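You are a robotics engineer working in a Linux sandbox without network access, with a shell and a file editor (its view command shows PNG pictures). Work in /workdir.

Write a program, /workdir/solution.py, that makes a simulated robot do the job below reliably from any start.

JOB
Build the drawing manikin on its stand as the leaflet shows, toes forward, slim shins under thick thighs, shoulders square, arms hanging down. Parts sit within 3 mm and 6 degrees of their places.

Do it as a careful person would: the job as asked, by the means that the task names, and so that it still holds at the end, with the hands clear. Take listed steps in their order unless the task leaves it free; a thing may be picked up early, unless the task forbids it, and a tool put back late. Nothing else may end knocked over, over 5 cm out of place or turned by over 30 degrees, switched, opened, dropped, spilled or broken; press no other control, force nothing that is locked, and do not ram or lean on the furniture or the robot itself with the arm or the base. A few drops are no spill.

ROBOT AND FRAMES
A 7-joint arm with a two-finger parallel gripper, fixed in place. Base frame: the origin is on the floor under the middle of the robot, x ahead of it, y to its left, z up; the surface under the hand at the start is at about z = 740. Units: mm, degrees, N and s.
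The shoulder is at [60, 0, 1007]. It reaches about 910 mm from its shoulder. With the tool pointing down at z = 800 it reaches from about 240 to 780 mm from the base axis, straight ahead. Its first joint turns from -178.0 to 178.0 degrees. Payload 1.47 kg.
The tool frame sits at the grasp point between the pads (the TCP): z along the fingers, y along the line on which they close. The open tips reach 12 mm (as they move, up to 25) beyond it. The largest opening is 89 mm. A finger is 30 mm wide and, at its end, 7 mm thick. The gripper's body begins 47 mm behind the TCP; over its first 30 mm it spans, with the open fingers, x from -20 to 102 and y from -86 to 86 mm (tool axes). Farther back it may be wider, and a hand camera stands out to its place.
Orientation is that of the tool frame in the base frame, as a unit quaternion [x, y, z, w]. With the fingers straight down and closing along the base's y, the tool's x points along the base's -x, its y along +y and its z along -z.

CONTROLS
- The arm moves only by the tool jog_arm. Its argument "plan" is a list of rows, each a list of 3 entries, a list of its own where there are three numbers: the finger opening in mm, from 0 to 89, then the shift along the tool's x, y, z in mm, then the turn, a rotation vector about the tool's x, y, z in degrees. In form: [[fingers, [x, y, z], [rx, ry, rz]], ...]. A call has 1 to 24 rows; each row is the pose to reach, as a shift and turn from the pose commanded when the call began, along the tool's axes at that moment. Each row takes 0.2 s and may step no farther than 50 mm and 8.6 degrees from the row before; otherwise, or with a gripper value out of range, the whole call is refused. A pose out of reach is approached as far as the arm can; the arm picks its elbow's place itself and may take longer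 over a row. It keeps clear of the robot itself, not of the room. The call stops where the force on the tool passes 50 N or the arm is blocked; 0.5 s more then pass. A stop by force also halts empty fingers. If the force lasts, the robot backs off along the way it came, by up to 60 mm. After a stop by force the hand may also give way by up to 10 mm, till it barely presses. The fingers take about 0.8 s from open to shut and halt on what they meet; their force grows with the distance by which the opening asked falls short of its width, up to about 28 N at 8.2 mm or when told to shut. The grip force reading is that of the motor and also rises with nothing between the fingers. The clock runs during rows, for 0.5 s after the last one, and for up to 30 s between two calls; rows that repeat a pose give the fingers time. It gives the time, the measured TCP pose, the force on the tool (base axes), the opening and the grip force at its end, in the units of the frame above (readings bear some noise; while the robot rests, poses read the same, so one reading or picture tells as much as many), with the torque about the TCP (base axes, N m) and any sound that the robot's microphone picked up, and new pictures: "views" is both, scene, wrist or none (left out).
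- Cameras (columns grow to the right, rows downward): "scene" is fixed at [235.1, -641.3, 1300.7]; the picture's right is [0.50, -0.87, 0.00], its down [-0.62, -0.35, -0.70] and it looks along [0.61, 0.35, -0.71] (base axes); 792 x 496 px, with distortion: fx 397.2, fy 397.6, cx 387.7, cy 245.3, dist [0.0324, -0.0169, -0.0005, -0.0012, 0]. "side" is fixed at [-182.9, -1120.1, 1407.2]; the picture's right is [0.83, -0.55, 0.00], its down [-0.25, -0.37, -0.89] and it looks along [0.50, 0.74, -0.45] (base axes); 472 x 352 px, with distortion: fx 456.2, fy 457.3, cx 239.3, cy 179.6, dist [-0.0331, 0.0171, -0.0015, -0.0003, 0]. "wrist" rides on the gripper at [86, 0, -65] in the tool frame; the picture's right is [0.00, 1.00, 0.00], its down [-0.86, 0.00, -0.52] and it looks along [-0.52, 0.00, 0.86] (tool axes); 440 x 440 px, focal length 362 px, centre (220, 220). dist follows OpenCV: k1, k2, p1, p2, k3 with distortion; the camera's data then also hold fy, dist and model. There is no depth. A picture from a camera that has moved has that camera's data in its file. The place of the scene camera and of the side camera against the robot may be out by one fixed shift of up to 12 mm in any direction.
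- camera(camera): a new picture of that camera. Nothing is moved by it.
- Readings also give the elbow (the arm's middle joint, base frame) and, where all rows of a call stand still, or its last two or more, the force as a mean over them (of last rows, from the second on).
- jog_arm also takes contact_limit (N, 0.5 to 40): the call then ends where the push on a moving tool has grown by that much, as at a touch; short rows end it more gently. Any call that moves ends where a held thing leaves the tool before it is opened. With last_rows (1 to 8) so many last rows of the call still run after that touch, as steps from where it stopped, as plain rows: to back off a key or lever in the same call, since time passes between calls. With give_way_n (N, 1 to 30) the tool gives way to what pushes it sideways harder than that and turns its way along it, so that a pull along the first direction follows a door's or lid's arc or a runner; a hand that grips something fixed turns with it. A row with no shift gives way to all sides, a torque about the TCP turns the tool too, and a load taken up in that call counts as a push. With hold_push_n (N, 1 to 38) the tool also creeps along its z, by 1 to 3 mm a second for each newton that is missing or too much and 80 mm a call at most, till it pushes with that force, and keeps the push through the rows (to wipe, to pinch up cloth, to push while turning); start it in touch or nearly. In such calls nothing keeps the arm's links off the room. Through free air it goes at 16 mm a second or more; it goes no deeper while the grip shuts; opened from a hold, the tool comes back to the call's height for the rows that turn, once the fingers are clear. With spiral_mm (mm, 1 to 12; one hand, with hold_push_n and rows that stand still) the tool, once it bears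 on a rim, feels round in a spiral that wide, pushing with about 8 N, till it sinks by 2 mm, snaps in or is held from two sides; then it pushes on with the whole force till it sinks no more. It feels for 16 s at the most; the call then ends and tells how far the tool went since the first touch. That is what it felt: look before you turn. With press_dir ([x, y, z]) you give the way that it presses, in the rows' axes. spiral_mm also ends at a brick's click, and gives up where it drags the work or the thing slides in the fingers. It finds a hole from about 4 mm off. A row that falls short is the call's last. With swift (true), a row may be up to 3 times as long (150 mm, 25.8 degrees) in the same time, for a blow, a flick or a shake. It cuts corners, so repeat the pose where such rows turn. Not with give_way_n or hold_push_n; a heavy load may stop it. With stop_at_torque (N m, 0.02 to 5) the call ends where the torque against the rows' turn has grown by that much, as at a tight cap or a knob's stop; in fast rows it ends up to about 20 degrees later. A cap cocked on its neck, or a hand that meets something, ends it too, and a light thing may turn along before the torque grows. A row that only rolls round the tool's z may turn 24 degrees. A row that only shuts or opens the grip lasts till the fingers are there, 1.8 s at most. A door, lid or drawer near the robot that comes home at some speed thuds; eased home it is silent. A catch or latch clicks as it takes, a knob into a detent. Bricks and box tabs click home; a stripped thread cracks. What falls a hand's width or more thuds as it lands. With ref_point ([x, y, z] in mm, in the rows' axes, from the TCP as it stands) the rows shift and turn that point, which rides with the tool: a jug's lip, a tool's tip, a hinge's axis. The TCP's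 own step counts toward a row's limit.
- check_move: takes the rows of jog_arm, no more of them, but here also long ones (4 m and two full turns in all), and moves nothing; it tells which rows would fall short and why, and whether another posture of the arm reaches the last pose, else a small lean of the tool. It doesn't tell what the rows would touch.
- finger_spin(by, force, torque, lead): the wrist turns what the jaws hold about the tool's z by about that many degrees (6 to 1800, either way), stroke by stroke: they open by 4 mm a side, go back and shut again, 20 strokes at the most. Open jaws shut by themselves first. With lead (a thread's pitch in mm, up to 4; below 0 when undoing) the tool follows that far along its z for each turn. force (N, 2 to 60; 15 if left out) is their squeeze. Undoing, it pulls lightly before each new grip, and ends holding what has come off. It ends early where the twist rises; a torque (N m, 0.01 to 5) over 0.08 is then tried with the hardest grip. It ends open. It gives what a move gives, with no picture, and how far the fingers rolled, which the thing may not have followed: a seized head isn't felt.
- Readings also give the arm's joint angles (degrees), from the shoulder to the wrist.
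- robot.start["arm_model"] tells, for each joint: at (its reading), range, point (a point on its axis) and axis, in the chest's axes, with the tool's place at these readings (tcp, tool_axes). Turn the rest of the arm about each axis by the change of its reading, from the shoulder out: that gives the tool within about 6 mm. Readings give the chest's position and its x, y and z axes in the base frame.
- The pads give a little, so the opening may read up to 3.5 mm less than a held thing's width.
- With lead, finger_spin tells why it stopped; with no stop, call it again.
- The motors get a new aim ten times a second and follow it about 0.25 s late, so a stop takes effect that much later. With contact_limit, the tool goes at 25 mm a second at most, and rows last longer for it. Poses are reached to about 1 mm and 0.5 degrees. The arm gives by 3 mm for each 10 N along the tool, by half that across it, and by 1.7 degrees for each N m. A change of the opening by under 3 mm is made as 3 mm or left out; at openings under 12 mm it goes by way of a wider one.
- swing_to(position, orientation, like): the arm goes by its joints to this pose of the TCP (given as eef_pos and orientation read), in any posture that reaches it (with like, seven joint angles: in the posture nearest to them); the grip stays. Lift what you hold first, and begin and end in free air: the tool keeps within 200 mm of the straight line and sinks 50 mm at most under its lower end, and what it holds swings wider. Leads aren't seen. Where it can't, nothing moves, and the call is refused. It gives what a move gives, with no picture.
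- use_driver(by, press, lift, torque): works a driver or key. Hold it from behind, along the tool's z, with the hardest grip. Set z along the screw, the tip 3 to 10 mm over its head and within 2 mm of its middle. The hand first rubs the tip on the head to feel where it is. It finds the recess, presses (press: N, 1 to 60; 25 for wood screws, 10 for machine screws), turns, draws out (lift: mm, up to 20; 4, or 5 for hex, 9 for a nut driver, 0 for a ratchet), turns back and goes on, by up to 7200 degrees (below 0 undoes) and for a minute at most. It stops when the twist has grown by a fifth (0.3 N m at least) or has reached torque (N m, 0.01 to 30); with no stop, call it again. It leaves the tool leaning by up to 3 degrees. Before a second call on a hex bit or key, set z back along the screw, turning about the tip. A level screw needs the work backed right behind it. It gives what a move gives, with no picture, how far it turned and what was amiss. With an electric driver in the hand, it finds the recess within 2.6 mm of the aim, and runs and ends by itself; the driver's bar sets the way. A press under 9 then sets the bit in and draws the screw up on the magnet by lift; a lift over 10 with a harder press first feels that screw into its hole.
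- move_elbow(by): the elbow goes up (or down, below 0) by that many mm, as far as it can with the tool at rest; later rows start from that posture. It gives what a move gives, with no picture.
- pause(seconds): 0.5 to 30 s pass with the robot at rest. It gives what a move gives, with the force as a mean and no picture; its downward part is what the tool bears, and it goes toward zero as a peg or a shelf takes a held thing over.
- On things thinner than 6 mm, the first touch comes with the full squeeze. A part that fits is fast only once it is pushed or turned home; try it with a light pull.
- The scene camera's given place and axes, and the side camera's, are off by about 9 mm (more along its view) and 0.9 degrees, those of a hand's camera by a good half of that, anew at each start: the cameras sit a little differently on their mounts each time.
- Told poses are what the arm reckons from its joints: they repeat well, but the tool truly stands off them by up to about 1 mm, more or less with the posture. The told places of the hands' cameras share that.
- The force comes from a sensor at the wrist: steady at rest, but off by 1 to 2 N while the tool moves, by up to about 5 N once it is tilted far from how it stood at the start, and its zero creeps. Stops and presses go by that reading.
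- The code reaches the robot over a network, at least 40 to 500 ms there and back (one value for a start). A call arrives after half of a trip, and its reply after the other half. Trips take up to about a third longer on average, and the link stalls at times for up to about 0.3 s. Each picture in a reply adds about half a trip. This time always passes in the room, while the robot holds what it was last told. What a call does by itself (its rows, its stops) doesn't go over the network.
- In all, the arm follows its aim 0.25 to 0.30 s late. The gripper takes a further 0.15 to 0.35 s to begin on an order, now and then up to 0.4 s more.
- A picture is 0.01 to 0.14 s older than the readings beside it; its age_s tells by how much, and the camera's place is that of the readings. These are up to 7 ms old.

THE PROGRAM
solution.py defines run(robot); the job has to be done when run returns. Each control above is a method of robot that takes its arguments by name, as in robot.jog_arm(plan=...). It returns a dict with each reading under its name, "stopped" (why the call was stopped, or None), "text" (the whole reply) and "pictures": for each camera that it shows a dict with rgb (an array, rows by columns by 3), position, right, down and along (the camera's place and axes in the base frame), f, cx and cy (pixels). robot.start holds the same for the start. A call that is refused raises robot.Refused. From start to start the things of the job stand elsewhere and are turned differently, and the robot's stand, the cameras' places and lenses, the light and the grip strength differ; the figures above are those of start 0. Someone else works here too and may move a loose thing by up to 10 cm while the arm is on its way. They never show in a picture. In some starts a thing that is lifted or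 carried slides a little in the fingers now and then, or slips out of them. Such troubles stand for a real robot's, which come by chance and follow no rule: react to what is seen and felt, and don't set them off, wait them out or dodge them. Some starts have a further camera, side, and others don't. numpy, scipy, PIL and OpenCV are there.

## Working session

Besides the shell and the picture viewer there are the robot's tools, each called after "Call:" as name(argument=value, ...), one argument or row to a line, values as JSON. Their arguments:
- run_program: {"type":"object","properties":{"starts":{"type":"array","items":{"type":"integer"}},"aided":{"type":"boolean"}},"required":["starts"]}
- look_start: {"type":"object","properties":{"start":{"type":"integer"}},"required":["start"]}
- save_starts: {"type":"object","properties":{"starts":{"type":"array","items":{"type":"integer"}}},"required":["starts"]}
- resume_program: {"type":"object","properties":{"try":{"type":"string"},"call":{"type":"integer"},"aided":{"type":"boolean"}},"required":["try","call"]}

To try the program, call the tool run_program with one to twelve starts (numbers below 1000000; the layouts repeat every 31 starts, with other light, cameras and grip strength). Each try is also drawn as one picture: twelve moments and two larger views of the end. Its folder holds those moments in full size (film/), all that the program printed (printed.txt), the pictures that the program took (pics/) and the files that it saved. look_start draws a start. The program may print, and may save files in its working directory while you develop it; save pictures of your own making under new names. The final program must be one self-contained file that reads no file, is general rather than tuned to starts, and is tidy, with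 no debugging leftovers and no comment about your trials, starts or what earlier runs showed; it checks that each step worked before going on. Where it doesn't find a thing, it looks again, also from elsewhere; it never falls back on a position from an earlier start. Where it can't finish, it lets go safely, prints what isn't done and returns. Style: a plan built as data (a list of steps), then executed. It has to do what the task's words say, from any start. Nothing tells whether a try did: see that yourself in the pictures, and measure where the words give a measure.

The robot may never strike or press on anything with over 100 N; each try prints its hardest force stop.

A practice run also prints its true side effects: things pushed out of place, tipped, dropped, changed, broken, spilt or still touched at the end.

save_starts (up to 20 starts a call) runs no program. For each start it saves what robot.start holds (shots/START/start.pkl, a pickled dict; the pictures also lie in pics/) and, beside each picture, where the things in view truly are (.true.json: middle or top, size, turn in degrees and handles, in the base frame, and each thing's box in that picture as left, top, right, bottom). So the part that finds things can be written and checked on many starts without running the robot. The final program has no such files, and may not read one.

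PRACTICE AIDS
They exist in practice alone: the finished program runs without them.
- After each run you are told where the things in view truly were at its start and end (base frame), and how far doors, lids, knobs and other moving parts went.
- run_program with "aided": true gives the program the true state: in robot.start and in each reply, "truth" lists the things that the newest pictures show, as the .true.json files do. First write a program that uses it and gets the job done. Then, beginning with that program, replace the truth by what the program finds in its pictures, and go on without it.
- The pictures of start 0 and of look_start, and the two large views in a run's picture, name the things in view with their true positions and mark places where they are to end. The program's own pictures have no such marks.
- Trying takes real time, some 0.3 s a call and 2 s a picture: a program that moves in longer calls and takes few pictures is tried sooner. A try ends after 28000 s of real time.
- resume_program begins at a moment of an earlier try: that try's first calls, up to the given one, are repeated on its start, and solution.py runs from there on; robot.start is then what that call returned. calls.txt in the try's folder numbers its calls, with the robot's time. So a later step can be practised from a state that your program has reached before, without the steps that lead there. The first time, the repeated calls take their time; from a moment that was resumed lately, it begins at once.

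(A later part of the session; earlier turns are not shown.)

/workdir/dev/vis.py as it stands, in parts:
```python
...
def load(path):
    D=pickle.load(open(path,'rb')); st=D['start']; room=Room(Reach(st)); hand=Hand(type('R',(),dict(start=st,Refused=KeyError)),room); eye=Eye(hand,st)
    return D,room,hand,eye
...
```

```bash
cd /workdir/dev; cat src/5_scout.py
```

```text
# ---------------------------------------------------------------------------- looking

# Ways to vary a look that the arm can't take: bearing, slant and the factor on the distance.
LOOKS = np.array(sorted(
    product((0, 20, -20, 40, -40, 65, -65, 90, -90, 135, -135, 180),
            (0, -15, 15, -30, 30), (1, 0.85, 1.2, 1.45, 1.8)),
    key=lambda look: abs(look[0]) / 25 + abs(look[1]) / 12 + 6 * abs(np.log(look[2]))))
# Places round the board, in its frame, at which to look for a part that is not on it.
SURROUNDINGS = [(-620, 0), (-400, 260), (-300, -260), (0, -260), (300, -260), (400, 260), (620, 0)]
# The heights of the figure's joints, and how far each may lean forwards or backwards.
JOINTS = (300, 238, 184, 106, 36)
BENDS = (0, 0.6, -0.6, 1.2, -1.2, 1.8, -1.8, 2.4, -2.4, 3, -3)
# Ways in which a part may have slid and pivoted between the fingers.
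SLIDES = np.array([(x, 0, z, 0, pivot, 0) for pivot in (0, 9, -9, 20, -20, 35, -35)
                   for x, z in ((0, 0), (6, 0), (-6, 0), (0, 4), (0, -4), (0, 8), (0, -8))])


class Scout:
    """Points the camera and keeps the room's list of things true to what it shows.

    parts holds the mounted parts by the names of their steps; the stand's pose is the
    figure's frame.
    """

    def __init__(self, robot, hand):
        self.robot, self.hand, self.room = robot, hand, hand.room
        self.eye, self.parts = Eye(hand, robot.start), {}
        self.sweeps, self.calibrated = 0, False

    def snap(self):
        self.hand.rest()
        reply = self.robot.camera(camera="wrist")
        log_view(self, reply)  #D
        return self.eye.view(reply["pictures"]["wrist"])

    def looks(self, point, bearings, distance, slant=31):
        """Views of the point along about these bearings, slanted from the vertical."""
        room, views = self.room, []
        if self.hand.opening < OPEN:
            self.hand.grip(OPEN)
        obstacles = thinned(room.obstacles(), 8)
        for bearing in bearings:
            poses = (shift(point) @ turns(Z, bearing + LOOKS[:, 0] + 90)
                     @ turns(X, 180 - slant - LOOKS[:, 1])
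                     @ shifts(Z, -distance * LOOKS[:, 2]) @ inv(self.eye.mount()))
            poses = poses[room.floor_space(poses, self.hand.width) > CLEAR]
            for some in np.split(poses, (12, 60)):
                joints = room.reach.solve(some)
                free = joints[room.space(joints, self.hand.width, obstacles) > 40]
                if len(free):
                    self.hand.travel(free[0])
                    views.append(self.snap())
                    break
        return views

    def sweep(self, places):
        """Views of these places on and around the board, along it in both directions."""
        board, views = self.room.board, []
        if carry(inv(board), origin(self.hand.pose))[0] > 0:
            places = places[::-1]
        along = heading(axis(board, 0))
        for row, bearing in ((places, along), (places[::-1], along + 180)):
            for u, v in row:
                views += self.looks(carry(board, u * X + v * Y), [bearing], 400)
        return views

    # The figure

    def figure(self):
        return list(self.parts.values())

    def figure_views(self):
        height = max(carry(thing.home, thing.shape.points)[:, 2].max() for thing in self.figure())
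        point = self.room.stand.point(Z * height / 2)
        return self.looks(point, heading(point) + np.array([-120, -40, 40, 120]),
                          max(230, 60 + 0.85 * height), 27 + height / 12)

    def fit_figure(self, views, stand_too=False):
        """Fits the mounted parts; if they are not in their places, as those of a bent figure."""
        start, supports = self.room.stand.pose, {}
        for bend in BENDS:
            supports[bend] = self.fit_bent(views, start, bend, stand_too)
            if all(thing.missed < 20 + thing.support for thing in self.figure()[1:]):
                return
        note("bends", list(supports.values()))  #D
        likeliest = max(BENDS, key=lambda bend: supports[bend] - 15 * abs(bend))
        self.fit_bent(views, start, likeliest, stand_too)

    def fit_bent(self, views, start, bend, stand_too):
        """Fits the figure from a first guess; each part may sit loosely on the one below."""
        things = self.figure()
        for thing in things:
            thing.pose = thing.home
            for height in JOINTS:
                if height < thing.centre()[2]:
                    thing.pose = about(shift(Z * height), turn(X * bend)) @ thing.pose
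            thing.pose = start @ thing.pose
        guesses = [Guess(things, start, STANDING)] if stand_too else []
        for number, thing in list(enumerate(things))[1:]:
            if thing.is_arm():
                shoulder = thing.pose @ shift(ARM_PIN * Z)
                guesses.append(Guess([thing], shoulder, (1, 0.3, 0.3, 5, 1.5, 0.1)))
                continue
            guesses.append(Guess([thing], thing.pose, (0.4, 0.4, 0.5, 1.5, 1.5, 4)))
            if thing.shape is not things[number - 1].shape:
                frame = start @ shift(0, 0, origin(thing.home)[2])
                guesses.append(Guess(things[number:], frame, (0.5, 0.5, 0.2, 0.7, 0.7, 0.7)))
        self.eye.fit(views, guesses, WIDE)
        return sum(thing.support for thing in things[1:])

    def misfit(self, thing):
        """How far, in mm and degrees, a mounted part is from its place."""
        error = inv(self.room.stand.pose @ thing.home) @ thing.pose
        slim = thing.shape.round or thing.is_arm()
        turned = angle(axis(error, 2), Z) if slim else norm(turn_vector(error))
        return norm(carry(error, thing.shape.centre) - thing.shape.centre), turned

    def amiss(self, allowed):
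        """The names of the mounted parts that are turned, or off by more than allowed."""
        return [name for name, thing in self.parts.items()
                if np.greater(self.misfit(thing), (allowed, 5.5)).any()]

    def stays(self, thing):
        """Whether the last fit found a mounted part, and near enough to its place to go on."""
        return thing.support > -15 and self.misfit(thing)[0] < 7

    def fit_load(self, view):
        """Fits the part in the fingers, and masks it.

        If it is not where it was gripped, it is taken to have slid along its length, unless
        another slide fits much better. One view hardly tells how far off the part is, so a
        slide along the camera's slant is not believed readily.
        """
        hand, eye, thing = self.hand, self.eye, self.hand.load.thing
        frame = hand.pose @ shift(0, 0, finger_tip(hand.width) - 8)
        length = np.eye(6)[1 if thing.shape.name == "foot" else 2]

        def support_from(slide, pivot=4, play=5):
            gripped = hand.pose @ hand.gripped
            thing.pose = about(frame, motion(slide)) @ gripped
            eye.fit([view], [Guess([thing], frame, (0.8 if play else 2, 0.5, 0.4, 1, pivot, 2)),
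                             Guess([thing], thing.pose, play * length + 0.01)], WIDE, shake=0.01)
            moved = np.abs(origin(about(inv(frame), thing.pose @ inv(gripped))))
            return thing.support - 25 * moved[::2].min() - 0.5 * norm(slide)

        support_from(np.zeros(6), 0.6, 0)
        if norm(thing.centre() - carry(hand.pose @ hand.gripped, thing.shape.centre)) > 1.2:
            support_from(np.zeros(6), 0.6)
            hand.gripped = inv(hand.pose) @ thing.pose
        if thing.match < 0.8 or thing.marks < -0.1:
            unmoved = thing.support
            if support_from(max(SLIDES, key=support_from)) < unmoved + 10:
                support_from(np.zeros(6), 0.6, 0)
            else:
                hand.gripped = inv(hand.pose) @ thing.pose
                note("slid")  #D
        if thing.is_arm():
            eye.search([view], [thing], thing.pose, turns(Z, np.arange(-45, 46, 1.5)))
            eye.fit([view], [Guess([thing], thing.pose, (0.01,) * 5 + (5,))], FINE, shake=0.01)
        note("load", thing.shape.name, vec(inv(frame) @ thing.pose @ inv(hand.pose @ hand.gripped) @ frame), thing.match, thing.marks, thing.support)  #D
        hand.load = Load(thing, inv(hand.pose) @ thing.pose)
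        view.blocked |= grown(view.silhouette(thing), 4)
        return view

    # Taking stock

    def find_board(self):
        """Finds the board roughly in the first pictures, or in more from farther round."""
        cameras = ("scene", "wrist")
        pictures = [self.robot.start["pictures"][name] for name in cameras]
        for degrees in (30, -60, 30):
            board = self.eye.find_board([View(picture) for picture in pictures],
                                        shift(450, 0, TABLE_Z + BOARD_THICKNESS),
                                        np.array([900, 900]), 10, range(0, 180, 2))
            if board is not None:
                return board
            self.hand.move(turn(Z * degrees) @ self.hand.aim)
            pictures += [self.robot.camera(camera=name)["pictures"][name] for name in cameras]
        raise Trouble("the board is not to be seen")

    def find_stand(self, views):
        """Finds the stand with what it bears; returns closer views of it."""
        room, eye = self.room, self.eye
        if room.stand is None:
            room.stand = self.parts["stand"] = Thing(SHAPES["stand"], room.board)
            room.stand.home = np.eye(4)
        stand, things = room.stand, self.figure()
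        room.things = list(things)
        if self.calibrated:
            eye.fit(views, [Guess(things, stand.pose, STANDING)])
        if stand.match < 0.6:
            patches = eye.footprints(views, WALNUT)
            if not patches or len(patches[0]) < 400:
                raise Trouble("the stand is not to be seen")
            moved = shift((patches[0].mean(0) - origin(stand.pose)) * (1, 1, 0))
            for thing in things:
                thing.pose = moved @ thing.pose
        close, first = self.figure_views(), not self.calibrated
        eye.fit(views + close, [Guess(things, stand.pose, STANDING)], WIDE, calibrate=first)
        period = 180 if len(things) == 1 else 360
        eye.search(close, things, stand.pose, turns(Z, range(0, period, 3)))
        eye.fit(views + close, [Guess(things, stand.pose, STANDING)], FINE, calibrate=first)
        if stand.match < 0.5:
            raise Trouble("the stand is not to be made out")
        return close

    def find_mounted(self, views):
        """Lists as mounted the parts that the views show in their places."""
        self.fit_figure(views, stand_too=True)
        stand, known = self.room.stand, self.parts
        self.parts = {"stand": stand}
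        for step in PLAN:
            if step.part and all(name in self.parts for name in step.on):
                thing = known.get(step.name) or Thing(SHAPES[step.part], stand.pose @ placed(step))
                thing.home = placed(step) if thing.home is None else thing.home
                note("filled", step.name, self.eye.filled(views, thing))  #D
                share = self.eye.filled(views, thing)
                if share > 0.9 or step.name in known and not share < 0.6:
                    self.parts[step.name] = thing
        self.room.things = self.room.loose() + self.figure()
        if list(self.parts) != list(known):
            self.fit_figure(views, stand_too=True)

    def missing(self):
        return (Counter(SHAPES[step.part] for step in PLAN if step.part)
                - Counter(thing.shape for thing in self.room.things))

    def patches(self, views, margin):
        """Where the views show wood that belongs to no known part, nor to the leaflet."""
        room = self.room
        return [patch for patch in self.eye.footprints(views, WOOD, room.things, margin)
                if norm(patch.mean(0)[:2]) < 900
                and cdist(patch[:, :2], room.leaflet[:, :2]).min(1).mean() > 10][:16]

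    def find_plain(self, views):
        """Adds the loose parts that the views show plainly."""
        eye, shapes = self.eye, list(self.missing())
        found = [eye.identify(views, patch.mean(0), shapes)
                 for patch in self.patches(views, 150) if shapes]
        for thing in sorted(found, key=eye.credit, reverse=True):
            note("plain", thing.shape.name, thing.centre(), thing.up(), eye.credit(thing), thing.match)  #D
            if eye.credit(thing) > 0.72 and thing.shape in self.missing():
                self.room.things.append(thing)

    def find_closer(self, views, margin):
        """Looks closer at unknown wood, which may be two parts that touch, and adds what it is."""
        eye = self.eye
        for patch in self.patches(views, margin):
            shapes, point = list(self.missing()), patch.mean(0)
            if not shapes:
                break
            views += self.looks(point, heading(point) + np.array([-70, 0, 70]), 240)
            along = (patch - point) @ np.linalg.svd(patch - point, full_matrices=False)[2][0]
            points = point, patch[along > 0].mean(0), patch[along <= 0].mean(0)
            thing = max((eye.identify(views, near, shapes) for near in points), key=eye.credit)
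            note("patch", len(patch), thing.shape.name, thing.centre(), thing.up(), eye.credit(thing), thing.match)  #D
            if eye.credit(thing) < 0.72 and self.find_askew(views, point):
                continue
            if eye.credit(thing) > 0.55:
                self.room.things.append(thing)

    def find_askew(self, views, point):
        """Adds a part near the point that leans on something or hangs on a pin, if there is one."""
        thing = self.eye.identify_askew(views, point, list(self.missing()))
        note("askew", thing and (thing.shape.name, thing.centre(), thing.up(), thing.match, thing.support))  #D
        found = thing is not None and thing.match > 0.8
        if found:
            self.room.things.append(thing)
        return found

    def take_stock(self):
        """Finds the board, the figure as far as it stands, and the loose parts."""
        room, eye = self.room, self.eye
        if room.board is None:
            room.set_board(self.find_board())
        self.sweeps += 1
        views = self.sweep([(u + 40 * ((self.sweeps - 1) % 3), 0) for u in range(-400, 321, 180)])
        eye.learn_colours(views)
        close = self.find_stand(views)
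        views += close
        for view in views:
            eye.adjust(view)
        if not self.calibrated:
            yaws = np.arange(-5, 5.1, 0.5)
            board = eye.find_board(views, room.board, np.array([600, 300]), 2.5, yaws)
            room.set_board(room.board if board is None else board)
            eye.learn_colours(views)
        self.find_mounted(close)
        self.find_plain(views)
        if self.missing():
            self.find_closer(views, 150)
        unmounted = [step for step in PLAN if step.part and step.name not in self.parts]
        if self.missing() and unmounted[0].action == "stack":
            self.find_askew(close, room.stand.point(unmounted[0].place[:3] + 40 * Z))
        if self.missing():
            views += self.sweep(SURROUNDINGS)
            self.find_closer(views, 330)
        if not self.calibrated:
            guesses = [Guess(self.figure(), room.stand.pose, STANDING)]
            guesses += [eye.freedom(thing, len(views)) for thing in room.loose()]
            eye.fit(views, guesses, calibrate=True)
        for thing in room.loose():
            if thing.shape.round and thing.up()[2] < 0.995:
                thing.pose = thing.pose @ turn(Z * (heading(thing.up()) + 90))
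        room.studs = eye.find_studs(views)
        self.calibrated = True
        note("stock", vec(eye.error), origin(room.board), vec(room.stand.pose), [s.name for s in self.missing()], list(self.parts))  #D
```

```bash
cd /workdir/dev; cat src/2_motion.py
```

```text
# ----------------------------------------------------------------------------- motion

DOWN = turn(180 * Y)    # the fingers straight down
OPEN = 88.0

# The part in the fingers, with its pose in the tool's frame.
Load = namedtuple("Load", "thing pose")


def finger_tip(opening):
    """How far the finger tips reach beyond the TCP."""
    return np.sqrt(55 ** 2 - (opening / 2 - 9) ** 2) - 30


def gripper_boxes(opening):
    """Low and high corners of the gripper's parts on the tool's +y side, fingers first."""
    half, tip = opening / 2, finger_tip(opening)
    return np.array([
        [(-15, half, tip - 42), (15, half + 7, tip)],
        [(-9, half + 7, tip - 45), (9, half + 13, tip - 9)],
        [(-10, half + 2, tip - 60), (10, half + 27, tip - 35)],
        [(-12, half / 2 + 8, -95), (12, 54 + 0.77 * half, tip - 49)],
        [(-22, 0, -75), (22, 47, -45)],
        [(-58, 0, -128), (-30, 25, -72)],
        [(35, 0, -133), (93, 11, -72)],
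        [(65, 0, -98), (107, 19, -49)],
        [(-42, 0, -160), (42, 56, -72)]])


def corners(boxes):
    return np.vstack([list(product(*box.T)) for box in boxes])


def folded(points):
    """Points in the tool's frame, mirrored to its +y side."""
    return np.where([0, 1, 0], np.abs(points), points)


def box_distance(points, boxes):
    """The least distance between any of the points and any of the boxes."""
    points, (low, high) = points.T.copy()[:, None], boxes.transpose(1, 2, 0)[..., None]
    beyond = np.maximum(low - points, points - high)
    return (norm(np.maximum(beyond, 0), axis=0) + np.minimum(beyond.max(0), 0)).min(initial=99)


class Reach:
    """The arm's kinematics. Its postures keep the elbow upright, the third joint at 0."""

    FREE = [0, 1, 3, 4, 5]
    WRISTS = [(0, 70), (80, 80), (-80, 80), (0, -50)]

    def __init__(self, start):
        model = start["arm_model"]
        chest, tool = shift(start["chest position"]), shift(model["tcp"])
        chest[:3, :3] = np.transpose(start["chest axes"])
        tool[:3, :3] = Rotation.from_matrix(np.transpose(model["tool_axes"])).as_matrix()
        self.at, self.limits = np.array(model["at"]), np.array(model["range"]) + (7, -7)
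        self.points = carry(chest, np.array(model["point"]))
        self.axes = unit(np.array(model["axis"])) @ chest[:3, :3].T
        self.tool, self.shoulder = chest @ tool, self.points[0]

    def forward(self, joints):
        """The tool's poses, and the joints' points and axes, for rows of joint angles."""
        link, points, axes = np.eye(4), [], []
        for point, direction, change in zip(self.points, self.axes, (joints - self.at).T):
            link = link @ shift(point) @ turns(direction, change) @ shift(-point)
            points.append(carry(link, point))
            axes.append(link[:, :3, :3] @ direction)
        return link @ self.tool, np.stack(points, 1), np.stack(axes, 1)

    def near(self, poses, seeds):
        """The joint angles for the poses nearest to the seeds; NaN where there are none."""
        joints = np.nan_to_num(np.broadcast_to(seeds, (len(poses), 7)), nan=30.0)
        for _ in range(25):
            tool, points, axes = self.forward(joints)
            tcp, along = origin(tool), axis(tool, 2)
            miss = np.hstack([(origin(poses) - tcp) / 300, axis(poses, 2) - along])
            if np.abs(miss).max(initial=0) < 1e-4:
                break
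            rates = np.concatenate([np.cross(axes, tcp[:, None] - points) / 300,
                                    np.cross(axes, along[:, None])], 2)[:, self.FREE]
            square = rates @ rates.transpose(0, 2, 1) + 1e-4 * np.eye(5)
            step = np.linalg.solve(square, rates @ miss[..., None])[..., 0]
            step /= np.maximum(1, np.abs(step).max(1, keepdims=True) / 0.4)
            joints[:, self.FREE] += np.degrees(step)
            joints = np.clip(joints, *self.limits.T)
        joints[:, 6] = wrap(joints[:, 6] + turn_vector(inv(tool) @ poses)[:, 2])
        good = ((np.abs(miss).max(1) < 1e-3) & (np.abs(joints[:, 6]) < self.limits[6, 1])
                & (norm(points[:, 5] - self.shoulder, axis=1) < 635))
        return np.where(good[:, None] & np.isfinite(seeds), joints, np.nan)

    def solve(self, poses):
        joints = np.full((len(poses), 7), np.nan)
        wrists = origin(poses) - 200 * axis(poses, 2) - self.shoulder
        for roll, pitch in self.WRISTS:
            left = np.isnan(joints[:, 0]) & (norm(wrists, axis=1) < 750)
            if left.any():
                seeds = np.tile([0.0, 0, 0, 120, roll, pitch, 0], (left.sum(), 1))
                seeds[:, 0] = heading(wrists[left])
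                joints[left] = self.near(poses[left], seeds)
        return joints

    def follow(self, poses, joints):
        """Like near, for a short straight move: no joint may have to jump."""
        result = self.near(poses, joints)
        return np.where((np.abs(result - joints).max(1) < 45)[:, None], result, np.nan)

    def strain(self, joints):
        """A cost for a joint near its limit, a straight elbow, a straight or flipped wrist."""
        margins = np.hstack([joints - self.limits[:, 0], self.limits[:, 1] - joints,
                             np.abs(joints[:, 3:4]) - 25, np.abs(joints[:, 5:6]) - 5])
        return np.maximum(15 - margins, 0).sum(1) + 20 * (joints[:, 5] < 0)


class Room:
    """What is known of the surroundings, and how much space a pose leaves."""

    def __init__(self, reach):
        self.reach, self.things, self.studs = reach, [], np.empty((0, 3))
        self.board = self.leaflet = self.fixed = self.stand = None
        self.robot = np.vstack([CIRCLE * 75 + reach.shoulder + z * Z for z in range(-270, 80, 20)]
                               + [CIRCLE[::2] * 35 + MAST + z * Z for z in range(0, 800, 25)])

    def set_board(self, board):
        """The board's y points away from the robot; the leaflet leans behind it."""
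        along, up = np.mgrid[-270:271:15, 0:271:15].reshape(2, -1)
        behind = np.maximum(208 - 0.17 * np.abs(along), 180) + 0.36 * up
        self.leaflet = carry(board, np.column_stack([along, behind, up - BOARD_THICKNESS]))
        wall = plane(board @ shift(-WALL, -100, 350) @ turn(90 * Y), (350, 450), 25).reshape(-1, 3)
        self.board, self.fixed = board, np.vstack([self.leaflet, wall, self.robot])

    def beyond_board(self, points):
        return (np.abs(carry(inv(self.board), points)[..., :2]) - BOARD_SIZE / 2).max(-1)

    def floor(self, points):
        """The height of the table, the board or the stand under the points."""
        height = origin(self.board)[2] - BOARD_THICKNESS * (self.beyond_board(points) > 2)
        if self.stand is None:
            return height
        on_stand = norm((points - origin(self.stand.pose))[..., :2], axis=-1) < 53
        return height + STAND_TOP * on_stand

    def settle(self, thing):
        """Gives a part that was let go the pose in which it comes to rest."""
        lowest = min(carry(thing.pose, thing.shape.points), key=lambda point: point[2])
        righting = turn_between(axis(thing.pose, 2), Z) if thing.up()[2] > 0.5 else np.eye(4)
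        landing = shift(*lowest[:2], self.floor(thing.centre()))
        thing.pose = landing @ righting @ shift(-lowest) @ thing.pose

    def loose(self):
        return [thing for thing in self.things if thing.home is None]

    def obstacles(self, but=()):
        clouds = [carry(thing.pose, thing.shape.cloud) for thing in self.things if thing not in but]
        return np.vstack([self.fixed, self.studs] + clouds)

    def gripper_space(self, poses, opening, obstacles, load=None):
        """The gap between the obstacles and the gripper with its load."""
        boxes, space = gripper_boxes(opening), np.empty(len(poses))
        for i, distances in enumerate(cdist(carry(poses, -60 * Z), obstacles)):
            local = carry(inv(poses[i]), obstacles[distances < (210 if load else 160)])
            space[i] = box_distance(folded(local), boxes)
            if load:
                local = carry(inv(load.pose), local)
                space[i] = min(space[i], box_distance(local, load.thing.shape.box))
        return space

    def floor_space(self, poses, opening, load=None):
        points = corners(gripper_boxes(opening))
        points = [points, points * (1, -1, 1)]
        if load:
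            points.append(carry(load.pose, load.thing.shape.cloud[::4]))
        points = carry(poses, np.vstack(points))
        return (points[..., 2] - self.floor(points)).min(1)

    def arm_space(self, joints, obstacles):
        """The gap around the wrist and the forearm, taken as a chain of balls.

        The upper arm and the elbow's bulge come near nothing but the mast.
        """
        tool, points, axes = self.reach.forward(joints)
        elbow, wrist, flange = points[:, 3], points[:, 5], origin(tool) - 175 * axis(tool, 2)
        hub = flange - 75 * axis(tool, 2)
        balls = [(flange, 48), ((flange + hub) / 2, 52), (hub, 58), (wrist, 65)]
        balls += [(wrist + (elbow - wrist) * t, 65) for t in (0.2, 0.4, 0.6, 0.8, 1)]
        centres, radii = np.stack([c for c, _ in balls], 1), np.array([r for _, r in balls])
        gaps = KDTree(obstacles).query(centres)[0]
        gaps = (np.minimum(gaps, centres[..., 2] - origin(self.board)[2]) - radii).min(1)
        upper = [*np.linspace(points[:, 1], elbow, 7), elbow - 40 * axes[:, 3]]
        return np.minimum(gaps, norm((upper - MAST)[..., :2], axis=2).min(0) - 100)

    def space(self, joints, opening, obstacles, load=None):
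        """The least gap in each posture; far below zero where there is no posture."""
        space, known = np.full(len(joints), -99.0), np.isfinite(joints[:, 0])
        if known.any():
            poses = self.reach.forward(joints[known])[0]
            space[known] = np.min([self.gripper_space(poses, opening, obstacles, load),
                                   self.floor_space(poses, opening, load),
                                   self.arm_space(joints[known], obstacles)], axis=0)
        return space

    def route(self, start, goal, opening, load=None):
        """Postures from start to goal that free straight moves of the joints connect."""
        obstacles = thinned(self.obstacles(but=[load.thing] if load else ()), 8)
        ends = np.array([start, goal])
        end_poses = self.reach.forward(ends)[0]
        end_space = self.space(ends, opening, obstacles, load)
        lowest = min(CLEAR, *self.floor_space(end_poses, opening, load)) - 15

        def free(joints):
            poses = self.reach.forward(joints)[0]
            away = norm(origin(poses)[:, None] - origin(end_poses), axis=2)
            needed = np.minimum(25, (end_space - 2 + 0.15 * away).min(1))
            return ((self.space(joints, opening, obstacles, load) > needed)
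                    & (self.floor_space(poses, opening, load) > lowest))

        def clear(a, b):
            return free(np.linspace(a, b, 3 + int(np.abs(b - a) @ (.7, .7, .5, .6, .3, .4, .15))))

        if clear(start, goal).all():
            return [start, goal]
        nodes = [self.reach.near(shift(lift * Z - back * axis(end_poses, 2)) @ end_poses, ends)
                 for lift in (0, 60, 140, 240) for back in (0, 60, 140) if lift or back]
        nodes.append(start + (goal - start) * RANDOM.uniform(0, 1, (160, 1))
                     + RANDOM.normal((0, -15, 0, 0, 0, 0, 0), (20, 20, 0, 25, 10, 25, 0), (160, 7)))
        nodes = np.clip(np.vstack(nodes), *self.reach.limits.T)
        nodes = nodes[np.isfinite(nodes[:, 0])]
        nodes = np.vstack([ends, nodes[free(nodes)]])
        lengths = 15 + norm((nodes[:, None] - nodes) * (1, 1, 1, 1, .5, .7, .2), axis=2)
        lengths[0, 1], checked = np.inf, set()
        for _ in range(400):
            before, path = dijkstra(lengths, indices=0, return_predecessors=True)[1], [1]
            if before[1] < 0:
                break
            while path[0]:
                path.insert(0, before[path[0]])
            for a, b in zip(path, path[1:]):
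                if (a, b) not in checked and not clear(nodes[a], nodes[b]).all():
                    lengths[a, b] = np.inf
                    lengths[[a, b]] += 8
                    break
                checked.add((a, b))
            else:
                return list(nodes[path])
        raise Trouble("there is no free way for the arm")


class Hand:
    """The robot's moves. aim is the pose last commanded, pose the one measured.

    gripped is the load's pose as it was when the fingers closed, or when the part was
    last seen to have slid.
    """

    def __init__(self, robot, room):
        self.robot, self.room, self.load, self.gripped = robot, room, None, None
        self.aim = self.pose = self.joints = self.width = None
        self._read(robot.start)
        self.opening = min(self.width, OPEN)

    def _read(self, reply):
        """Takes in the readings; tells whether the move fell short of the aim."""
        before, self.width = self.width, reply["gripper_width"]
        self.joints, self.pose = np.array(reply["joint angles"]), shift(reply["eef_pos"])
        self.pose[:3, :3] = Rotation.from_quat(reply["orientation"]).as_matrix()
        if self.aim is None or reply["stopped"]:
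            self.aim = self.pose
        if self.load:
            self.load.thing.pose = self.pose @ self.load.pose
            if self.width < before - 5:
                raise Trouble(f"the {self.load.thing.shape.name} slipped in the fingers")
        return bool(reply.get("stopped") or norm(origin(self.aim - self.pose)) > 4)

    def glide(self, goal, step=30.0, touch=None):
        """Moves straight to the goal; tells whether a touch or a stop ended the move."""
        options = {"contact_limit": touch} if touch else {}
        while True:
            change = inv(self.aim) @ goal
            change = np.concatenate([origin(change), turn_vector(change)])
            count = int(max(norm(change[:3]) / step, norm(change[3:]) / 6)) + 1
            rows = np.outer(np.arange(1, min(count, 24) + 1) / count, change)
            plan = [[float(self.opening), row[:3].tolist(), row[3:].tolist()] for row in rows]
            reply = self.robot.jog_arm(plan=plan, **options)
            self.aim = self.aim @ motion(rows[-1])
            short = self._read(reply)
            if short or count <= 24:
                return short

    def move(self, goal, step=30.0, touch=None):
        if self.glide(goal, step, touch):
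            raise Trouble("the hand was stopped on its way")

    def grip(self, opening):
        self.opening = opening
        self.glide(self.aim)

    def rest(self):
        self._read(self.robot.pause(seconds=0.5))

    def travel(self, joints):
        """Goes through free air to a posture."""
        route = self.room.route(self.joints, joints, self.width, self.load)
        for a, b in zip(route, route[1:]):
            count = int(np.max(np.abs(b - a) / (55, 35, 35, 35, 55, 45, 170))) + 1
            for posture in np.linspace(a, b, count + 1)[1:]:
                self.swing(posture)

    def swing(self, joints, splits=2):
        """Goes straight to a posture; in halves, or at last by rows, if the robot refuses."""
        goal = self.room.reach.forward(joints[None])[0][0]
        orientation = Rotation.from_matrix(goal[:3, :3]).as_quat()
        try:
            reply = self.robot.swing_to(position=origin(goal).tolist(),
                                        orientation=orientation.tolist(), like=joints.tolist())
        except self.robot.Refused:
            note("refused", self.joints, joints)  #D
            if not splits:
                return self.move(goal)
            self.swing((self.joints + joints) / 2, splits - 1)
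            return self.swing(joints, splits - 1)
        self.aim = goal
        if self._read(reply):
            raise Trouble("the arm was stopped on its way")
```

```bash
cd /workdir; ls runs/050_start153/ runs/050_start153/pics | head -20; ls runs/050_start153/pics | wc -l; head -c 900 runs/050_start153/pics/$(ls runs/050_start153/pics | grep json | sed -n 10p); echo; sed -n 1,12p runs/050_start153/calls.txt | cut -c1-250; cat dev/tmp/pm.py; ls dev dev/tmp
```

```text
runs/050_start153/:
calls.txt
film
film.png
pics
printed.txt
solution.py

runs/050_start153/pics:
000_scene.json
000_scene.png
000_side.json
000_side.png
000_wrist.json
000_wrist.png
006_wrist.json
006_wrist.png
010_wrist.json
010_wrist.png
013_wrist.json
598
{"position": [415.2, 350.5, 1091.9], "right": [-0.7182, -0.6958, 0.0037], "down": [-0.5953, 0.6171, 0.5147], "along": [-0.3605, 0.3674, -0.8574], "f": 362.3, "cx": 220.0, "cy": 220.0, "age_s": 0.031}
1 1.0 s jog_arm
2 3.5 s swing_to
3 5.2 s swing_to
4 6.6 s pause
5 7.1 s camera
6 9.7 s swing_to
7 11.2 s pause
8 11.7 s camera
9 14.5 s swing_to
10 16.0 s pause
11 16.5 s camera
12 18.6 s swing_to
import sys,cv2,numpy as np
run=sys.argv[1]; ims=[]
for n in sys.argv[2:]:
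    im=cv2.imread(f'/workdir/runs/{run.replace("_","_start")}/pics/{int(n):03d}_wrist.png')[::-1,::-1].copy()
    if len(sys.argv)>8: im=cv2.resize(im,(330,330),interpolation=cv2.INTER_AREA)
    cv2.putText(im,n,(5,22),0,.8,(0,0,255),2); ims.append(im)
k=4 if len(ims)>6 else 3
while len(ims)%k: ims.append(0*ims[0])
cv2.imwrite('/tmp/a.png',np.vstack([np.hstack(ims[i:i+k]) for i in range(0,len(ims),k)]))
dev:
base0.py
bench.py
build.py
crop.py
devtail.py
exp0.py
feat0.py
final_048.py
final_050.py
fit0.pkl
fit0.py
kin0.py
lay.py
lib0.py
mont.py
refit.py
rep.py
resume.py
run1.py
rv.py
shape0.py
shapes.json
shapes_out.json
sheet.py
src
src_029
src_032
src_036
src_039
src_044
src_045
src_049
tail2.py
tmp
truth.py
up.py
vis.py

dev/tmp:
5_before_slide.py
b1.py
cont.py
cont2.py
cont3.py
e048.txt
e1.py
ends.py
f1.py
f2.py
f3.py
f4.py
f5.py
f6.py
f7.py
f8.py
fin.py
first.pkl
flip.py
g1.py
g2.py
g3.py
g4.py
h1.py
h10.py
h11.py
h12.py
h13.py
h2.py
h3.py
h4.py
h5.py
h6.py
h7.py
h8.py
h9.py
init.py
init1.pkl
init13.pkl
init21.pkl
init3.pkl
init30.pkl
init4.pkl
init8.pkl
init9.pkl
lay.py
lay2.py
loads.pkl
pm.py
r0.txt
r1.txt
r2.txt
r3.txt
rock.py
slips.py
survey.py
t1.py
t10.py
t11.py
t12.py
t13.py
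t2.py
t3.py
t4.py
t5.py
t6.py
t7.py
t8.py
t9.py
```

```bash
cd /workdir/dev; cat src/6_builder.py
```

```text
# --------------------------------------------------------------------------- building

# Where to feel for a pin, around the place at which it was seen; x is the camera's bearing.
PECKS = np.vstack([np.zeros((2, 3)),
                   carry(turns(Z, (0, 180, 60, 240, 120, 300)), 1.5 * X),
                   carry(turns(Z, (0, 180, 36, 216, 144, 324, 72, 252, 108, 288)), 2.9 * X)])


class Builder:
    """The plan's actions.

    way_out leads from where the hand works into free air. A ValueError counts among the
    troubles: it comes of pictures that leave a fit nothing to work on.
    """

    def __init__(self, robot):
        self.room = Room(Reach(robot.start))
        self.hand, self.planner = Hand(robot, self.room), Planner(self.room)
        self.scout = Scout(robot, self.hand)
        self.done, self.way_out, self.lay_with = set(), 0 * Z, Z
        self.troubles = (Trouble, ValueError, robot.Refused)

    def steps_left(self):
        return [step for step in PLAN
                if step.name not in (self.scout.parts if step.part else self.done)]

    # Handling

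    def take(self, grasp, lift=CLEAR):
        """Looks at a part once more, grips and lifts it, unless it lies otherwise than thought."""
        hand, eye, thing = self.hand, self.scout.eye, grasp.thing
        hand.grip(grasp.way.opening)
        hand.travel(grasp.pick.empty)
        view, before, self.lay_with = self.scout.snap(), thing.centre(), thing.up()
        eye.fit_loose([view], thing)
        if eye.stray_wood(view, thing.centre(), 90):
            raise Trouble(f"something new lies by the {thing.shape.name}")
        note("take", thing.shape.name, grasp.cost, grasp.way.cost, vec(grasp.hold), thing.centre() - before, thing.match, thing.support)  #D
        if thing.match < 0.55 or norm(thing.centre() - before) > 6:
            raise Trouble(f"the {thing.shape.name} is not where it was")
        if angle(thing.up(), self.lay_with) < 18:
            self.close_in(grasp)
            self.way_out = Z * CLEAR
            hand.move(shift(Z * lift) @ hand.aim, step=15)
            self.way_out = Z * (CLEAR - lift)

    def close_in(self, grasp):
        """Goes straight to the part and grips it."""
        hand, way = self.hand, grasp.way
        pose = grasp.thing.pose @ grasp.hold @ way.roll
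        pose = shift(Z * max(2 - self.room.floor_space(pose[None], way.grip.width)[0], 0)) @ pose
        self.way_out = origin(hand.pose - pose)
        hand.move(shift(unit(self.way_out) * min(80, norm(self.way_out))) @ pose)
        hand.move(pose, step=6, touch=5)
        self.close_on(grasp, way.roll)

    def close_on(self, grasp, roll):
        """Closes the fingers, which centre the part between them and right it by roll."""
        hand, thing, way = self.hand, grasp.thing, grasp.way
        hand.grip(0)
        note("width", hand.width, origin(hand.pose - hand.aim))  #D
        if not -4 < hand.width - way.grip.width < 2.5:
            hand.grip(way.opening)
            raise Trouble(f"the fingers missed the {thing.shape.name}")
        held = roll @ inv(hand.pose) @ thing.pose
        hand.gripped = shift(-Y * carry(held, way.grip.point)[1]) @ held
        hand.load = Load(thing, hand.gripped)

    def leave(self):
        """Opens the fingers and draws back.

        Beside a hung arm the inner finger keeps outwards, or it would drag the figure along.
        """
        hand, thing = self.hand, self.hand.load.thing
        hand.load = None
        hand.grip(min(hand.width + room_to_leave(thing.shape), OPEN))
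        back = -15 * axis(hand.aim, 2)
        if thing.is_arm() and thing.home is not None:
            outward = axis(thing.pose, 0)
            hand.move(shift(1.2 * outward) @ hand.aim)
            back += outward * max(3.5 - back @ outward, 0)
        hover = self.planner.hover(hand.aim[None], hand.opening)[0]
        self.way_out = origin(hover - hand.aim)
        hand.move(shift(back) @ hand.aim, step=2.5)
        hand.glide(hover, step=15)
        self.way_out = 0 * Z

    def set_down(self, goal):
        """Lowers the part in the fingers to the goal, or until it touches, and lets go."""
        hand = self.hand
        pose = goal @ inv(hand.load.pose)
        self.way_out = Z * CLEAR
        hand.glide(shift(Z * min(20, origin(hand.aim - pose)[2])) @ pose, step=20, touch=6)
        hand.glide(shift(-3 * Z) @ pose, step=1.5, touch=3)
        self.leave()

    def nudge(self, thing):
        """Pushes a part that the fingers can't get round a little way, and looks for it anew."""
        hand, (start, stop) = self.hand, self.planner.nudge(thing)
        hand.grip(0)
        hand.travel(start.empty)
        self.way_out = origin(hand.pose - start.pose)
        note("nudge", thing.shape.name, vec(start.pose), vec(stop.pose))  #D
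        hand.move(start.pose, step=6, touch=5)
        hand.glide(stop.pose, step=3, touch=5)
        hand.glide(shift(self.way_out) @ hand.aim, step=8)
        self.way_out = 0 * Z
        self.scout.take_stock()

    def put_aside(self):
        """Puts the part in the fingers on a free spot, however it sits in them."""
        hand, thing = self.hand, self.hand.load.thing
        self.scout.fit_load(self.scout.snap())
        goals, costs = self.planner.parking(thing, self.lay_with)
        poses, obstacles = goals @ inv(hand.load.pose), self.room.obstacles(but=[thing])
        places = self.planner.stations(poses, hand.width, hand.width + 8, obstacles, Z * CLEAR)
        costs += costs_of(places) + angle(axis(poses, 2), -Z) ** 2 / 100
        if costs.min() == np.inf:
            raise Trouble(f"there is no place to put the {thing.shape.name} down")
        hand.travel(places[costs.argmin()].laden)
        self.set_down(goals[costs.argmin()])

    def fetch(self, step):
        """Brings the step's part before its place, if need be by way of a better spot."""
        for patience in (130, 250, np.inf, np.inf, np.inf):
            first, *later = self.steps_left()
            if first != step:
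                raise Trouble("the figure is not as it was left")
            grasp, direct = self.planner.next_grasp(self.room.stand.pose, step, later, patience)
            if grasp.way:
                self.take(grasp)
            else:
                self.nudge(grasp.thing)
            if not self.hand.load:
                continue
            self.hand.travel(grasp.place.laden)
            if direct:
                return grasp
            self.scout.fit_load(self.scout.snap())
            self.set_down(grasp.goal)
            self.room.settle(grasp.thing)
            self.scout.eye.fit_loose([self.scout.snap()], grasp.thing, WIDE)
            note("parked", grasp.thing.up(), grasp.thing.match)  #D
            if grasp.thing.match < 0.6:
                self.scout.take_stock()
        raise Trouble(f"there is no good grip on the {step.part}")

    def sight(self, grasp, step, offsets):
        """Measures the part in the fingers and the figure, from two offsets and from the start."""
        hand, room, scout, views = self.hand, self.room, self.scout, []
        pose = room.reach.forward(grasp.place.laden[None])[0]
        joints = room.reach.follow(pose @ offsets, grasp.place.laden)
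        obstacles = room.obstacles(but=[grasp.thing])
        free = joints[room.space(joints, hand.width, obstacles, hand.load) > 12]
        for posture in [*free[:2], grasp.place.laden]:
            hand.travel(posture)
            views.append(scout.fit_load(scout.snap()))
        scout.fit_figure(views, stand_too=step.on == ["stand"])
        note("sight", len(views), [(name, vec(inv(room.stand.pose @ scout.parts[name].home) @ scout.parts[name].pose), scout.parts[name].match, scout.parts[name].support) for name in step.on])  #D
        grip = grasp.way.grip
        aside, _, ahead = carry(hand.load.pose, np.array(grip.point))
        if (grasp.thing.support < -15 or norm(turn_vector(hand.load.pose @ grasp.hold)) > 25
                or abs(aside) > max(grip.asides) + 3 or ahead > finger_tip(grip.width) + 1
                or step.action == "hang" and grasp.thing.marks < -0.2):
            raise Trouble(f"the {step.part} sits badly in the fingers")
        if not all(scout.stays(scout.parts[name]) for name in step.on):
            raise Trouble("the figure is not as it was left")

    def finish(self, step, grasp):
        """Lets go of a mounted part and checks that it stays."""
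        scout, thing = self.scout, grasp.thing
        thing.home = inv(self.room.stand.pose) @ grasp.goal
        scout.parts[step.name] = thing
        self.leave()
        scout.fit_figure([scout.snap()])
        note("after", step.name, vec(inv(self.room.stand.pose @ thing.home) @ thing.pose), scout.misfit(thing), thing.match, thing.support)  #D
        if not scout.stays(thing):
            raise Trouble(f"the {step.name} did not stay in its place")

    def give_up(self):
        """Puts down what is in the fingers; if there is no other way, just where the hand is."""
        with suppress(*self.troubles):
            self.free_hand(None)
        with suppress(*self.troubles):
            if self.hand.load:
                self.hand.glide(shift(-500 * Z) @ self.hand.aim, step=5, touch=4)
                self.leave()

    # The plan's actions

    def free_hand(self, step):
        """Backs out and puts down what is still in the fingers after a trouble."""
        hand, room = self.hand, self.room
        if hand.load:
            load, hand.load = hand.load, None
            hand.grip(0)
            if hand.width > 2.5:
                hand.load = load
            else:
                room.things.remove(load.thing)
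        hand.glide(shift(self.way_out) @ hand.aim, step=5)
        self.way_out = 0 * Z
        if hand.load:
            self.put_aside()

    def take_stock(self, step):
        self.scout.take_stock()

    def set_stand(self, step):
        """Turns the stand, if need be, to where the hand can reach both shoulders."""
        stand = self.room.stand
        if len(self.scout.parts) > 1:
            return
        degrees = self.planner.stand_turn(stand)
        note("turn", degrees)  #D
        if degrees:
            grasp = self.planner.twist(stand, degrees)
            self.take(grasp, lift=3)
            self.hand.move(about(stand.pose, turn(Z * degrees)) @ self.hand.aim)
            self.set_down(shift(-3 * Z) @ level(stand.pose))
            stand.pose = shift(0, 0, origin(grasp.goal - stand.pose)[2]) @ level(stand.pose)
            self.scout.fit_figure(self.scout.figure_views(), stand_too=True)
            note("stand", vec(inv(grasp.goal) @ stand.pose), stand.match, stand.marks)  #D
            if stand.match < 0.5 or norm(turn_vector(inv(grasp.goal) @ stand.pose)) > 8:
                raise Trouble("the stand did not turn with the hand")
        if axis(stand.pose, 1) @ origin(stand.pose) < 0:
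            stand.pose = stand.pose @ turn(Z * 180)

    def set_upright(self, step):
        """Straightens the figure if it has come to lean."""
        body = [thing for thing in self.scout.figure() if not thing.is_arm()]
        top = max(body, key=self.scout.misfit)
        if self.scout.misfit(top)[0] > 4:
            self.set_right(top)
            self.scout.find_mounted(self.scout.figure_views())

    def set_right(self, thing):
        """Moves a mounted part to its place; those under it follow as it is lifted a little."""
        grasp = self.planner.mounted_grasp(thing)
        self.hand.grip(grasp.way.opening)
        self.hand.travel(grasp.pick.empty)
        self.close_in(grasp)
        if not thing.is_arm():
            for pose in (thing.pose, grasp.goal):
                self.push(pose, (0, 0, 2), 2, touch=6)
        self.push(grasp.goal, (0, 0, 0), 1, touch=4)
        self.leave()

    def stack(self, step):
        """Lowers a part over the pin, or the two pins, below it."""
        hand = self.hand
        grasp = self.fetch(step)
        home = inv(self.room.stand.pose) @ grasp.goal
        for pecks in (PECKS[:8], PECKS, PECKS):
            self.sight(grasp, step, shifts(Y, (55, -55, 35, -35)))
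            grasp = grasp._replace(goal=self.room.stand.pose @ home)
            self.way_out = Z * (step.depth + STAND_OFF)
            entry = self.over_pins(step, grasp.goal)
            if self.feel_for_pin(entry, pecks) and self.seat(step, grasp):
                return self.finish(step, grasp)
            rise = Z * (origin(grasp.place.pose - hand.aim) + self.way_out)
            hand.move(shift(rise) @ hand.aim, step=6)
            self.way_out = 0 * Z
        raise Trouble(f"the {step.name} does not go on its pin")

    def over_pins(self, step, goal):
        """The pose in which the part's holes meet the tips of the pins as they were seen."""
        owners = [self.scout.parts[name] for name in step.on]
        tips = np.array([nearest(owner.point(owner.shape.tips), origin(goal)) for owner in owners])
        across = tips[0] - tips[-1] if len(tips) > 1 else axis(goal, 0)
        twist = wrap(heading(across) - heading(axis(goal, 0)), 180)
        note("pins", tips.mean(0) - origin(goal), twist)  #D
        return shift(tips.mean(0) - origin(goal)) @ goal @ turn(Z * twist)

    def feel_for_pin(self, entry, pecks):
        """Dips the part at one spot after the other until it sinks over the pin.

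        The camera can't tell well how far off the part is; the first touch does.
        """
        hand = self.hand
        pose = entry @ inv(hand.load.pose)
        ray = origin(entry - pose @ self.scout.eye.mount())
        hand.move(shift(12 * Z) @ pose, step=15)
        for number, offset in enumerate(carry(turn(Z * heading(ray)), pecks)):
            if not hand.glide(shift(offset + 2.5 * Z) @ pose, step=3, touch=3):
                hand.glide(shift(offset - 6.5 * Z) @ pose, step=0.75, touch=3)
            height = origin(hand.pose - pose)[2]
            note("peck", pecks[number][:2], origin(hand.pose - pose) @ turn(Z * heading(ray))[:3, :3])  #D
            if height < -4.5:
                return True
            hand.move(shift(Z * max(2.5 - height, 2.5)) @ hand.aim)
            if number == 0:
                pose = shift(ray / min(ray[2], -norm(ray) / 2) * np.clip(height, -1.5, 6)) @ pose
        return False

    def seat(self, step, grasp):
        """Pushes the part down its pin; tells whether it is on it.

        A part that binds is never pulled back, for it would lift the figure. Where the pin
        has come through a short part, it hides it, and the depth alone tells.
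        """
        thing, goal, height = grasp.thing, grasp.goal, grasp.thing.shape.points[:, 2].max()
        for force in (4, 6, 9, 14):
            beside = origin(thing.pose - goal) * (1, 1, 0)
            self.push(shift(beside / 2) @ goal, (0, 0, -5), 1.2, touch=force)
            note("seat", force, vec(inv(goal) @ thing.pose))  #D
            if not -1.5 < origin(thing.pose - goal)[2] < step.depth - height:
                self.scout.fit_load(self.scout.snap())
            error = inv(goal) @ thing.pose
            note("seated", vec(error))  #D
            if norm(origin(error)[:2]) > 4 or angle(axis(error, 2), Z) > 9:
                return False
            if origin(error)[2] < 2:
                return True
            if force > 4:
                self.regrip(step, grasp)
        self.leave()
        raise Trouble(f"the {step.name} binds on its pin")

    def regrip(self, step, grasp):
        """Lets the part settle on its pin, and takes it anew."""
        hand, eye, thing = self.hand, self.scout.eye, grasp.thing
        hand.load = None
        hand.grip(hand.width + 8)
        self.way_out = origin(self.planner.hover(hand.aim[None], hand.opening)[0] - hand.aim)
        view, thing.pose = self.scout.snap(), grasp.goal
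        eye.search([view], [thing], grasp.goal, shifts(Z, np.arange(0, step.depth, 0.7)))
        eye.fit([view], [Guess([thing], thing.pose, (0.7, 0.7, 2, 0.1, 0.1, 10))], WIDE)
        note("regrip", vec(inv(grasp.goal) @ thing.pose), thing.match)  #D
        if thing.match < 0.4:
            raise Trouble(f"the {step.name} did not stay on its pin")
        hand.move(thing.pose @ grasp.hold, step=3, touch=4)
        self.close_on(grasp, np.eye(4))

    def hang(self, step):
        """Brings an arm's pin into the shoulder's hole.

        The figure yields to the pin without a force to feel, so the camera has to tell
        whether the pin is in. It sees least well how far off the hole is, and takes it for
        a little too near; a pin that misses turns the chest, which tells on which side.
        """
        grasp = self.fetch(step)
        goal, inward = grasp.goal, np.cross(Z, -grasp.hold[0, :3])
        offsets = shift(15, 0, -10) @ turns(inward, (32, 24, 16, 8, 0))
        aside, mouths = 0.5 * grasp.hold[1, 2], []
        for _ in range(5):
            self.sight(grasp, step, offsets)
            holes = self.scout.parts["chest"].point(SHOULDER * [(1, 1, 1), (-1, 1, 1)])
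            mouths.append(carry(inv(goal), nearest(holes, origin(goal))) - ARM_PIN)
            aside -= np.clip(2.2 * (mouths[-1] - mouths[-2:][0])[1], -1.4, 1.4)
            entry, home = goal @ shift(mouths[-1] + Y * aside), goal @ shift(mouths[-1] * Z)
            note("mouth", aside, origin(inv(goal) @ entry))  #D
            self.way_out = axis(goal, 0) * (step.depth + STAND_OFF)
            self.push(entry, (5, 0, 0), 8)
            note("before", origin(inv(entry) @ grasp.thing.pose))  #D
            self.ease(entry, -6)
            if self.pin_gap(grasp) < step.depth - 3 and self.work_in(step, grasp, home):
                return self.finish(step, grasp)
            self.push(entry, (5, 0, 0), 1)
            self.push(entry, (STAND_OFF, 0, 0), 10)
            self.way_out = 0 * Z
        raise Trouble(f"the {step.name} does not find its hole")

    def push(self, frame, offset, step, touch=None):
        """Moves the part in the fingers to the offset from the frame; tells if it was stopped."""
        return self.hand.glide(frame @ shift(offset) @ inv(self.hand.load.pose), step, touch)

    def ease(self, frame, along, asides=(0,)):
        """Leans the arm's pin on the figure and moves it up and down a little.

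        Whenever the pin comes in line with the hole, the figure's weight slides it farther on.
        """
        self.push(frame, (along, 0, 0), 1.2)
        for aside, rise in product(asides, (1.6, -1.2, 1, 0)):
            self.push(frame, (along, aside, rise), 0.35, touch=3)

    def pin_gap(self, grasp):
        """How much of the pin of the arm in the fingers shows outside the chest."""
        scout, arm = self.scout, grasp.thing
        view, upper = scout.snap(), [scout.parts["chest"], scout.parts["head"]]
        view.blocked |= grown(view.silhouette(arm), 4)
        figure = arm.pose @ inv(grasp.goal) @ self.room.stand.pose
        for thing in scout.figure()[3:]:
            thing.pose = figure @ thing.home
        scout.eye.search([view], upper, arm.pose, shifts(X, np.arange(1, -21, -0.4)))
        gap = -origin(inv(arm.pose) @ (upper[0].pose - figure @ upper[0].home))[0]
        note("gap", gap)  #D
        return gap

    def work_in(self, step, grasp, home):
        """Pushes the pin home, which also brings the figure upright; tells if it was caught.

        A pin that binds is swayed in by small stages, for the figure pushes back most when
        it leans only a little.
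        """
        stages, asides, along = (4, -3), [0], -0.3
        for allowed in (1.3, 1.3, 2.3, 2.3):
            for stage in stages:
                self.ease(home, stage, asides)
            self.push(home, (along, 0, 0), 1)
            gap = self.pin_gap(grasp)
            if not allowed < gap < step.depth - 3:
                return gap <= allowed
            stages, along = np.arange(gap - 4, -7, -2.2), max(along - gap, -2.5)
            asides = np.multiply((1, -1, 0), min(gap / 2, 3))
        raise Trouble(f"the {step.name} does not go home")

    def inspect(self, step):
        """Looks at the figure from all round, and sets right what is out of place."""
        scout = self.scout
        for allowed in (2, 2, 2.3, 2.5, 2.5, 2.5):
            scout.find_mounted(scout.figure_views())
            if self.steps_left() != [step]:
                raise Trouble("a part has come off")
            for name, thing in scout.parts.items():  #D
                note("final", name, vec(inv(self.room.stand.pose @ thing.home) @ thing.pose), scout.misfit(thing), thing.match)  #D
            amiss = scout.amiss(allowed)
            if not amiss:
                return
            self.set_right(scout.parts["head" if "head" in amiss else amiss[0]])
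        raise Trouble("not in place: " + ", ".join(amiss))


def run(robot):
    """Does the plan's steps in order; after a trouble it starts over with what is left."""
    builder, failures = Builder(robot), Counter()
    begin(builder)  #D
    while steps := builder.steps_left():
        step = steps[0]
        note("STEP", step.name)  #D
        try:
            getattr(builder, step.action)(step)
            builder.done.add(step.name)
        except builder.troubles as trouble:
            print(f"{step.name}: {trouble}")
            note("TROUBLE", trouble, *([] if isinstance(trouble, Trouble) else [traceback.format_exc()]))  #D
            builder.done.clear()
            failures[step.name] += 1
            if failures[step.name] == TRIES:
                builder.give_up()
                print("Not done:", ", ".join(left.name for left in steps if left.part) or step.name)
                return
    print("The manikin is built.")
```

```bash
cd /workdir; cat > dev/tmp/seen.py <<'E'
import sys,json,glob,numpy as np,cv2
run=sys.argv[1]; P=np.array(list(map(float,sys.argv[2:5]))); lo=int(sys.argv[5]); hi=int(sys.argv[6])
out=[]
for f in sorted(glob.glob(f'/workdir/runs/{run.replace("_","_start")}/pics/*_wrist.json'),key=lambda f:int(f.split('/')[-1].split('_')[0])):
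    n=int(f.split('/')[-1].split('_')[0])
    if not lo<=n<=hi: continue
    j=json.load(open(f)); d=P-j['position']; z=d@j['along']
    u,v=220+j['f']*(d@j['right'])/z,220+j['f']*(d@j['down'])/z
    if z>0 and 5<u<435 and 5<v<435: out.append((n,int(u),int(v),int(np.linalg.norm(d))))
print(out)
ims=[]
for n,u,v,d in out[:20]:
    im=cv2.imread(f'/workdir/runs/{run.replace("_","_start")}/pics/{n:03d}_wrist.png'); cv2.circle(im,(u,v),45,(255,0,255),1)
    im=cv2.resize(im[::-1,::-1].copy(),(330,330),interpolation=cv2.INTER_AREA); cv2.putText(im,str(n),(5,22),0,.8,(0,0,255),2); ims.append(im)
while len(ims)%4: ims.append(0*ims[0])
cv2.imwrite(sys.argv[7],np.vstack([np.hstack(ims[i:i+4]) for i in range(0,len(ims),4)]))
E
python dev/tmp/seen.py 050_153 558 503 754 430 600 /tmp/a.png; python dev/tmp/seen.py 050_163 681 266 750 100 420 /tmp/b.png; grep -c . runs/050_start163/calls.txt
```

```text
[(430, 365, 384, 639), (434, 391, 296, 513), (451, 83, 376, 616), (454, 54, 281, 492), (457, 9, 137, 412), (467, 237, 292, 452), (471, 17, 197, 390), (555, 414, 229, 457), (559, 378, 340, 565), (572, 36, 224, 449), (575, 71, 336, 556), (585, 239, 292, 452), (589, 18, 197, 390)]
[(114, 420, 94, 386), (117, 378, 257, 456), (120, 349, 360, 574), (124, 330, 432, 719), (143, 46, 181, 407), (146, 131, 338, 524), (188, 289, 44, 292), (199, 409, 160, 378), (239, 333, 418, 686), (242, 354, 342, 546), (245, 384, 230, 435), (253, 75, 360, 500), (256, 56, 218, 425), (259, 5, 28, 378), (317, 289, 44, 292), (327, 408, 161, 379), (415, 345, 380, 607), (418, 371, 284, 480)]
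1074
```

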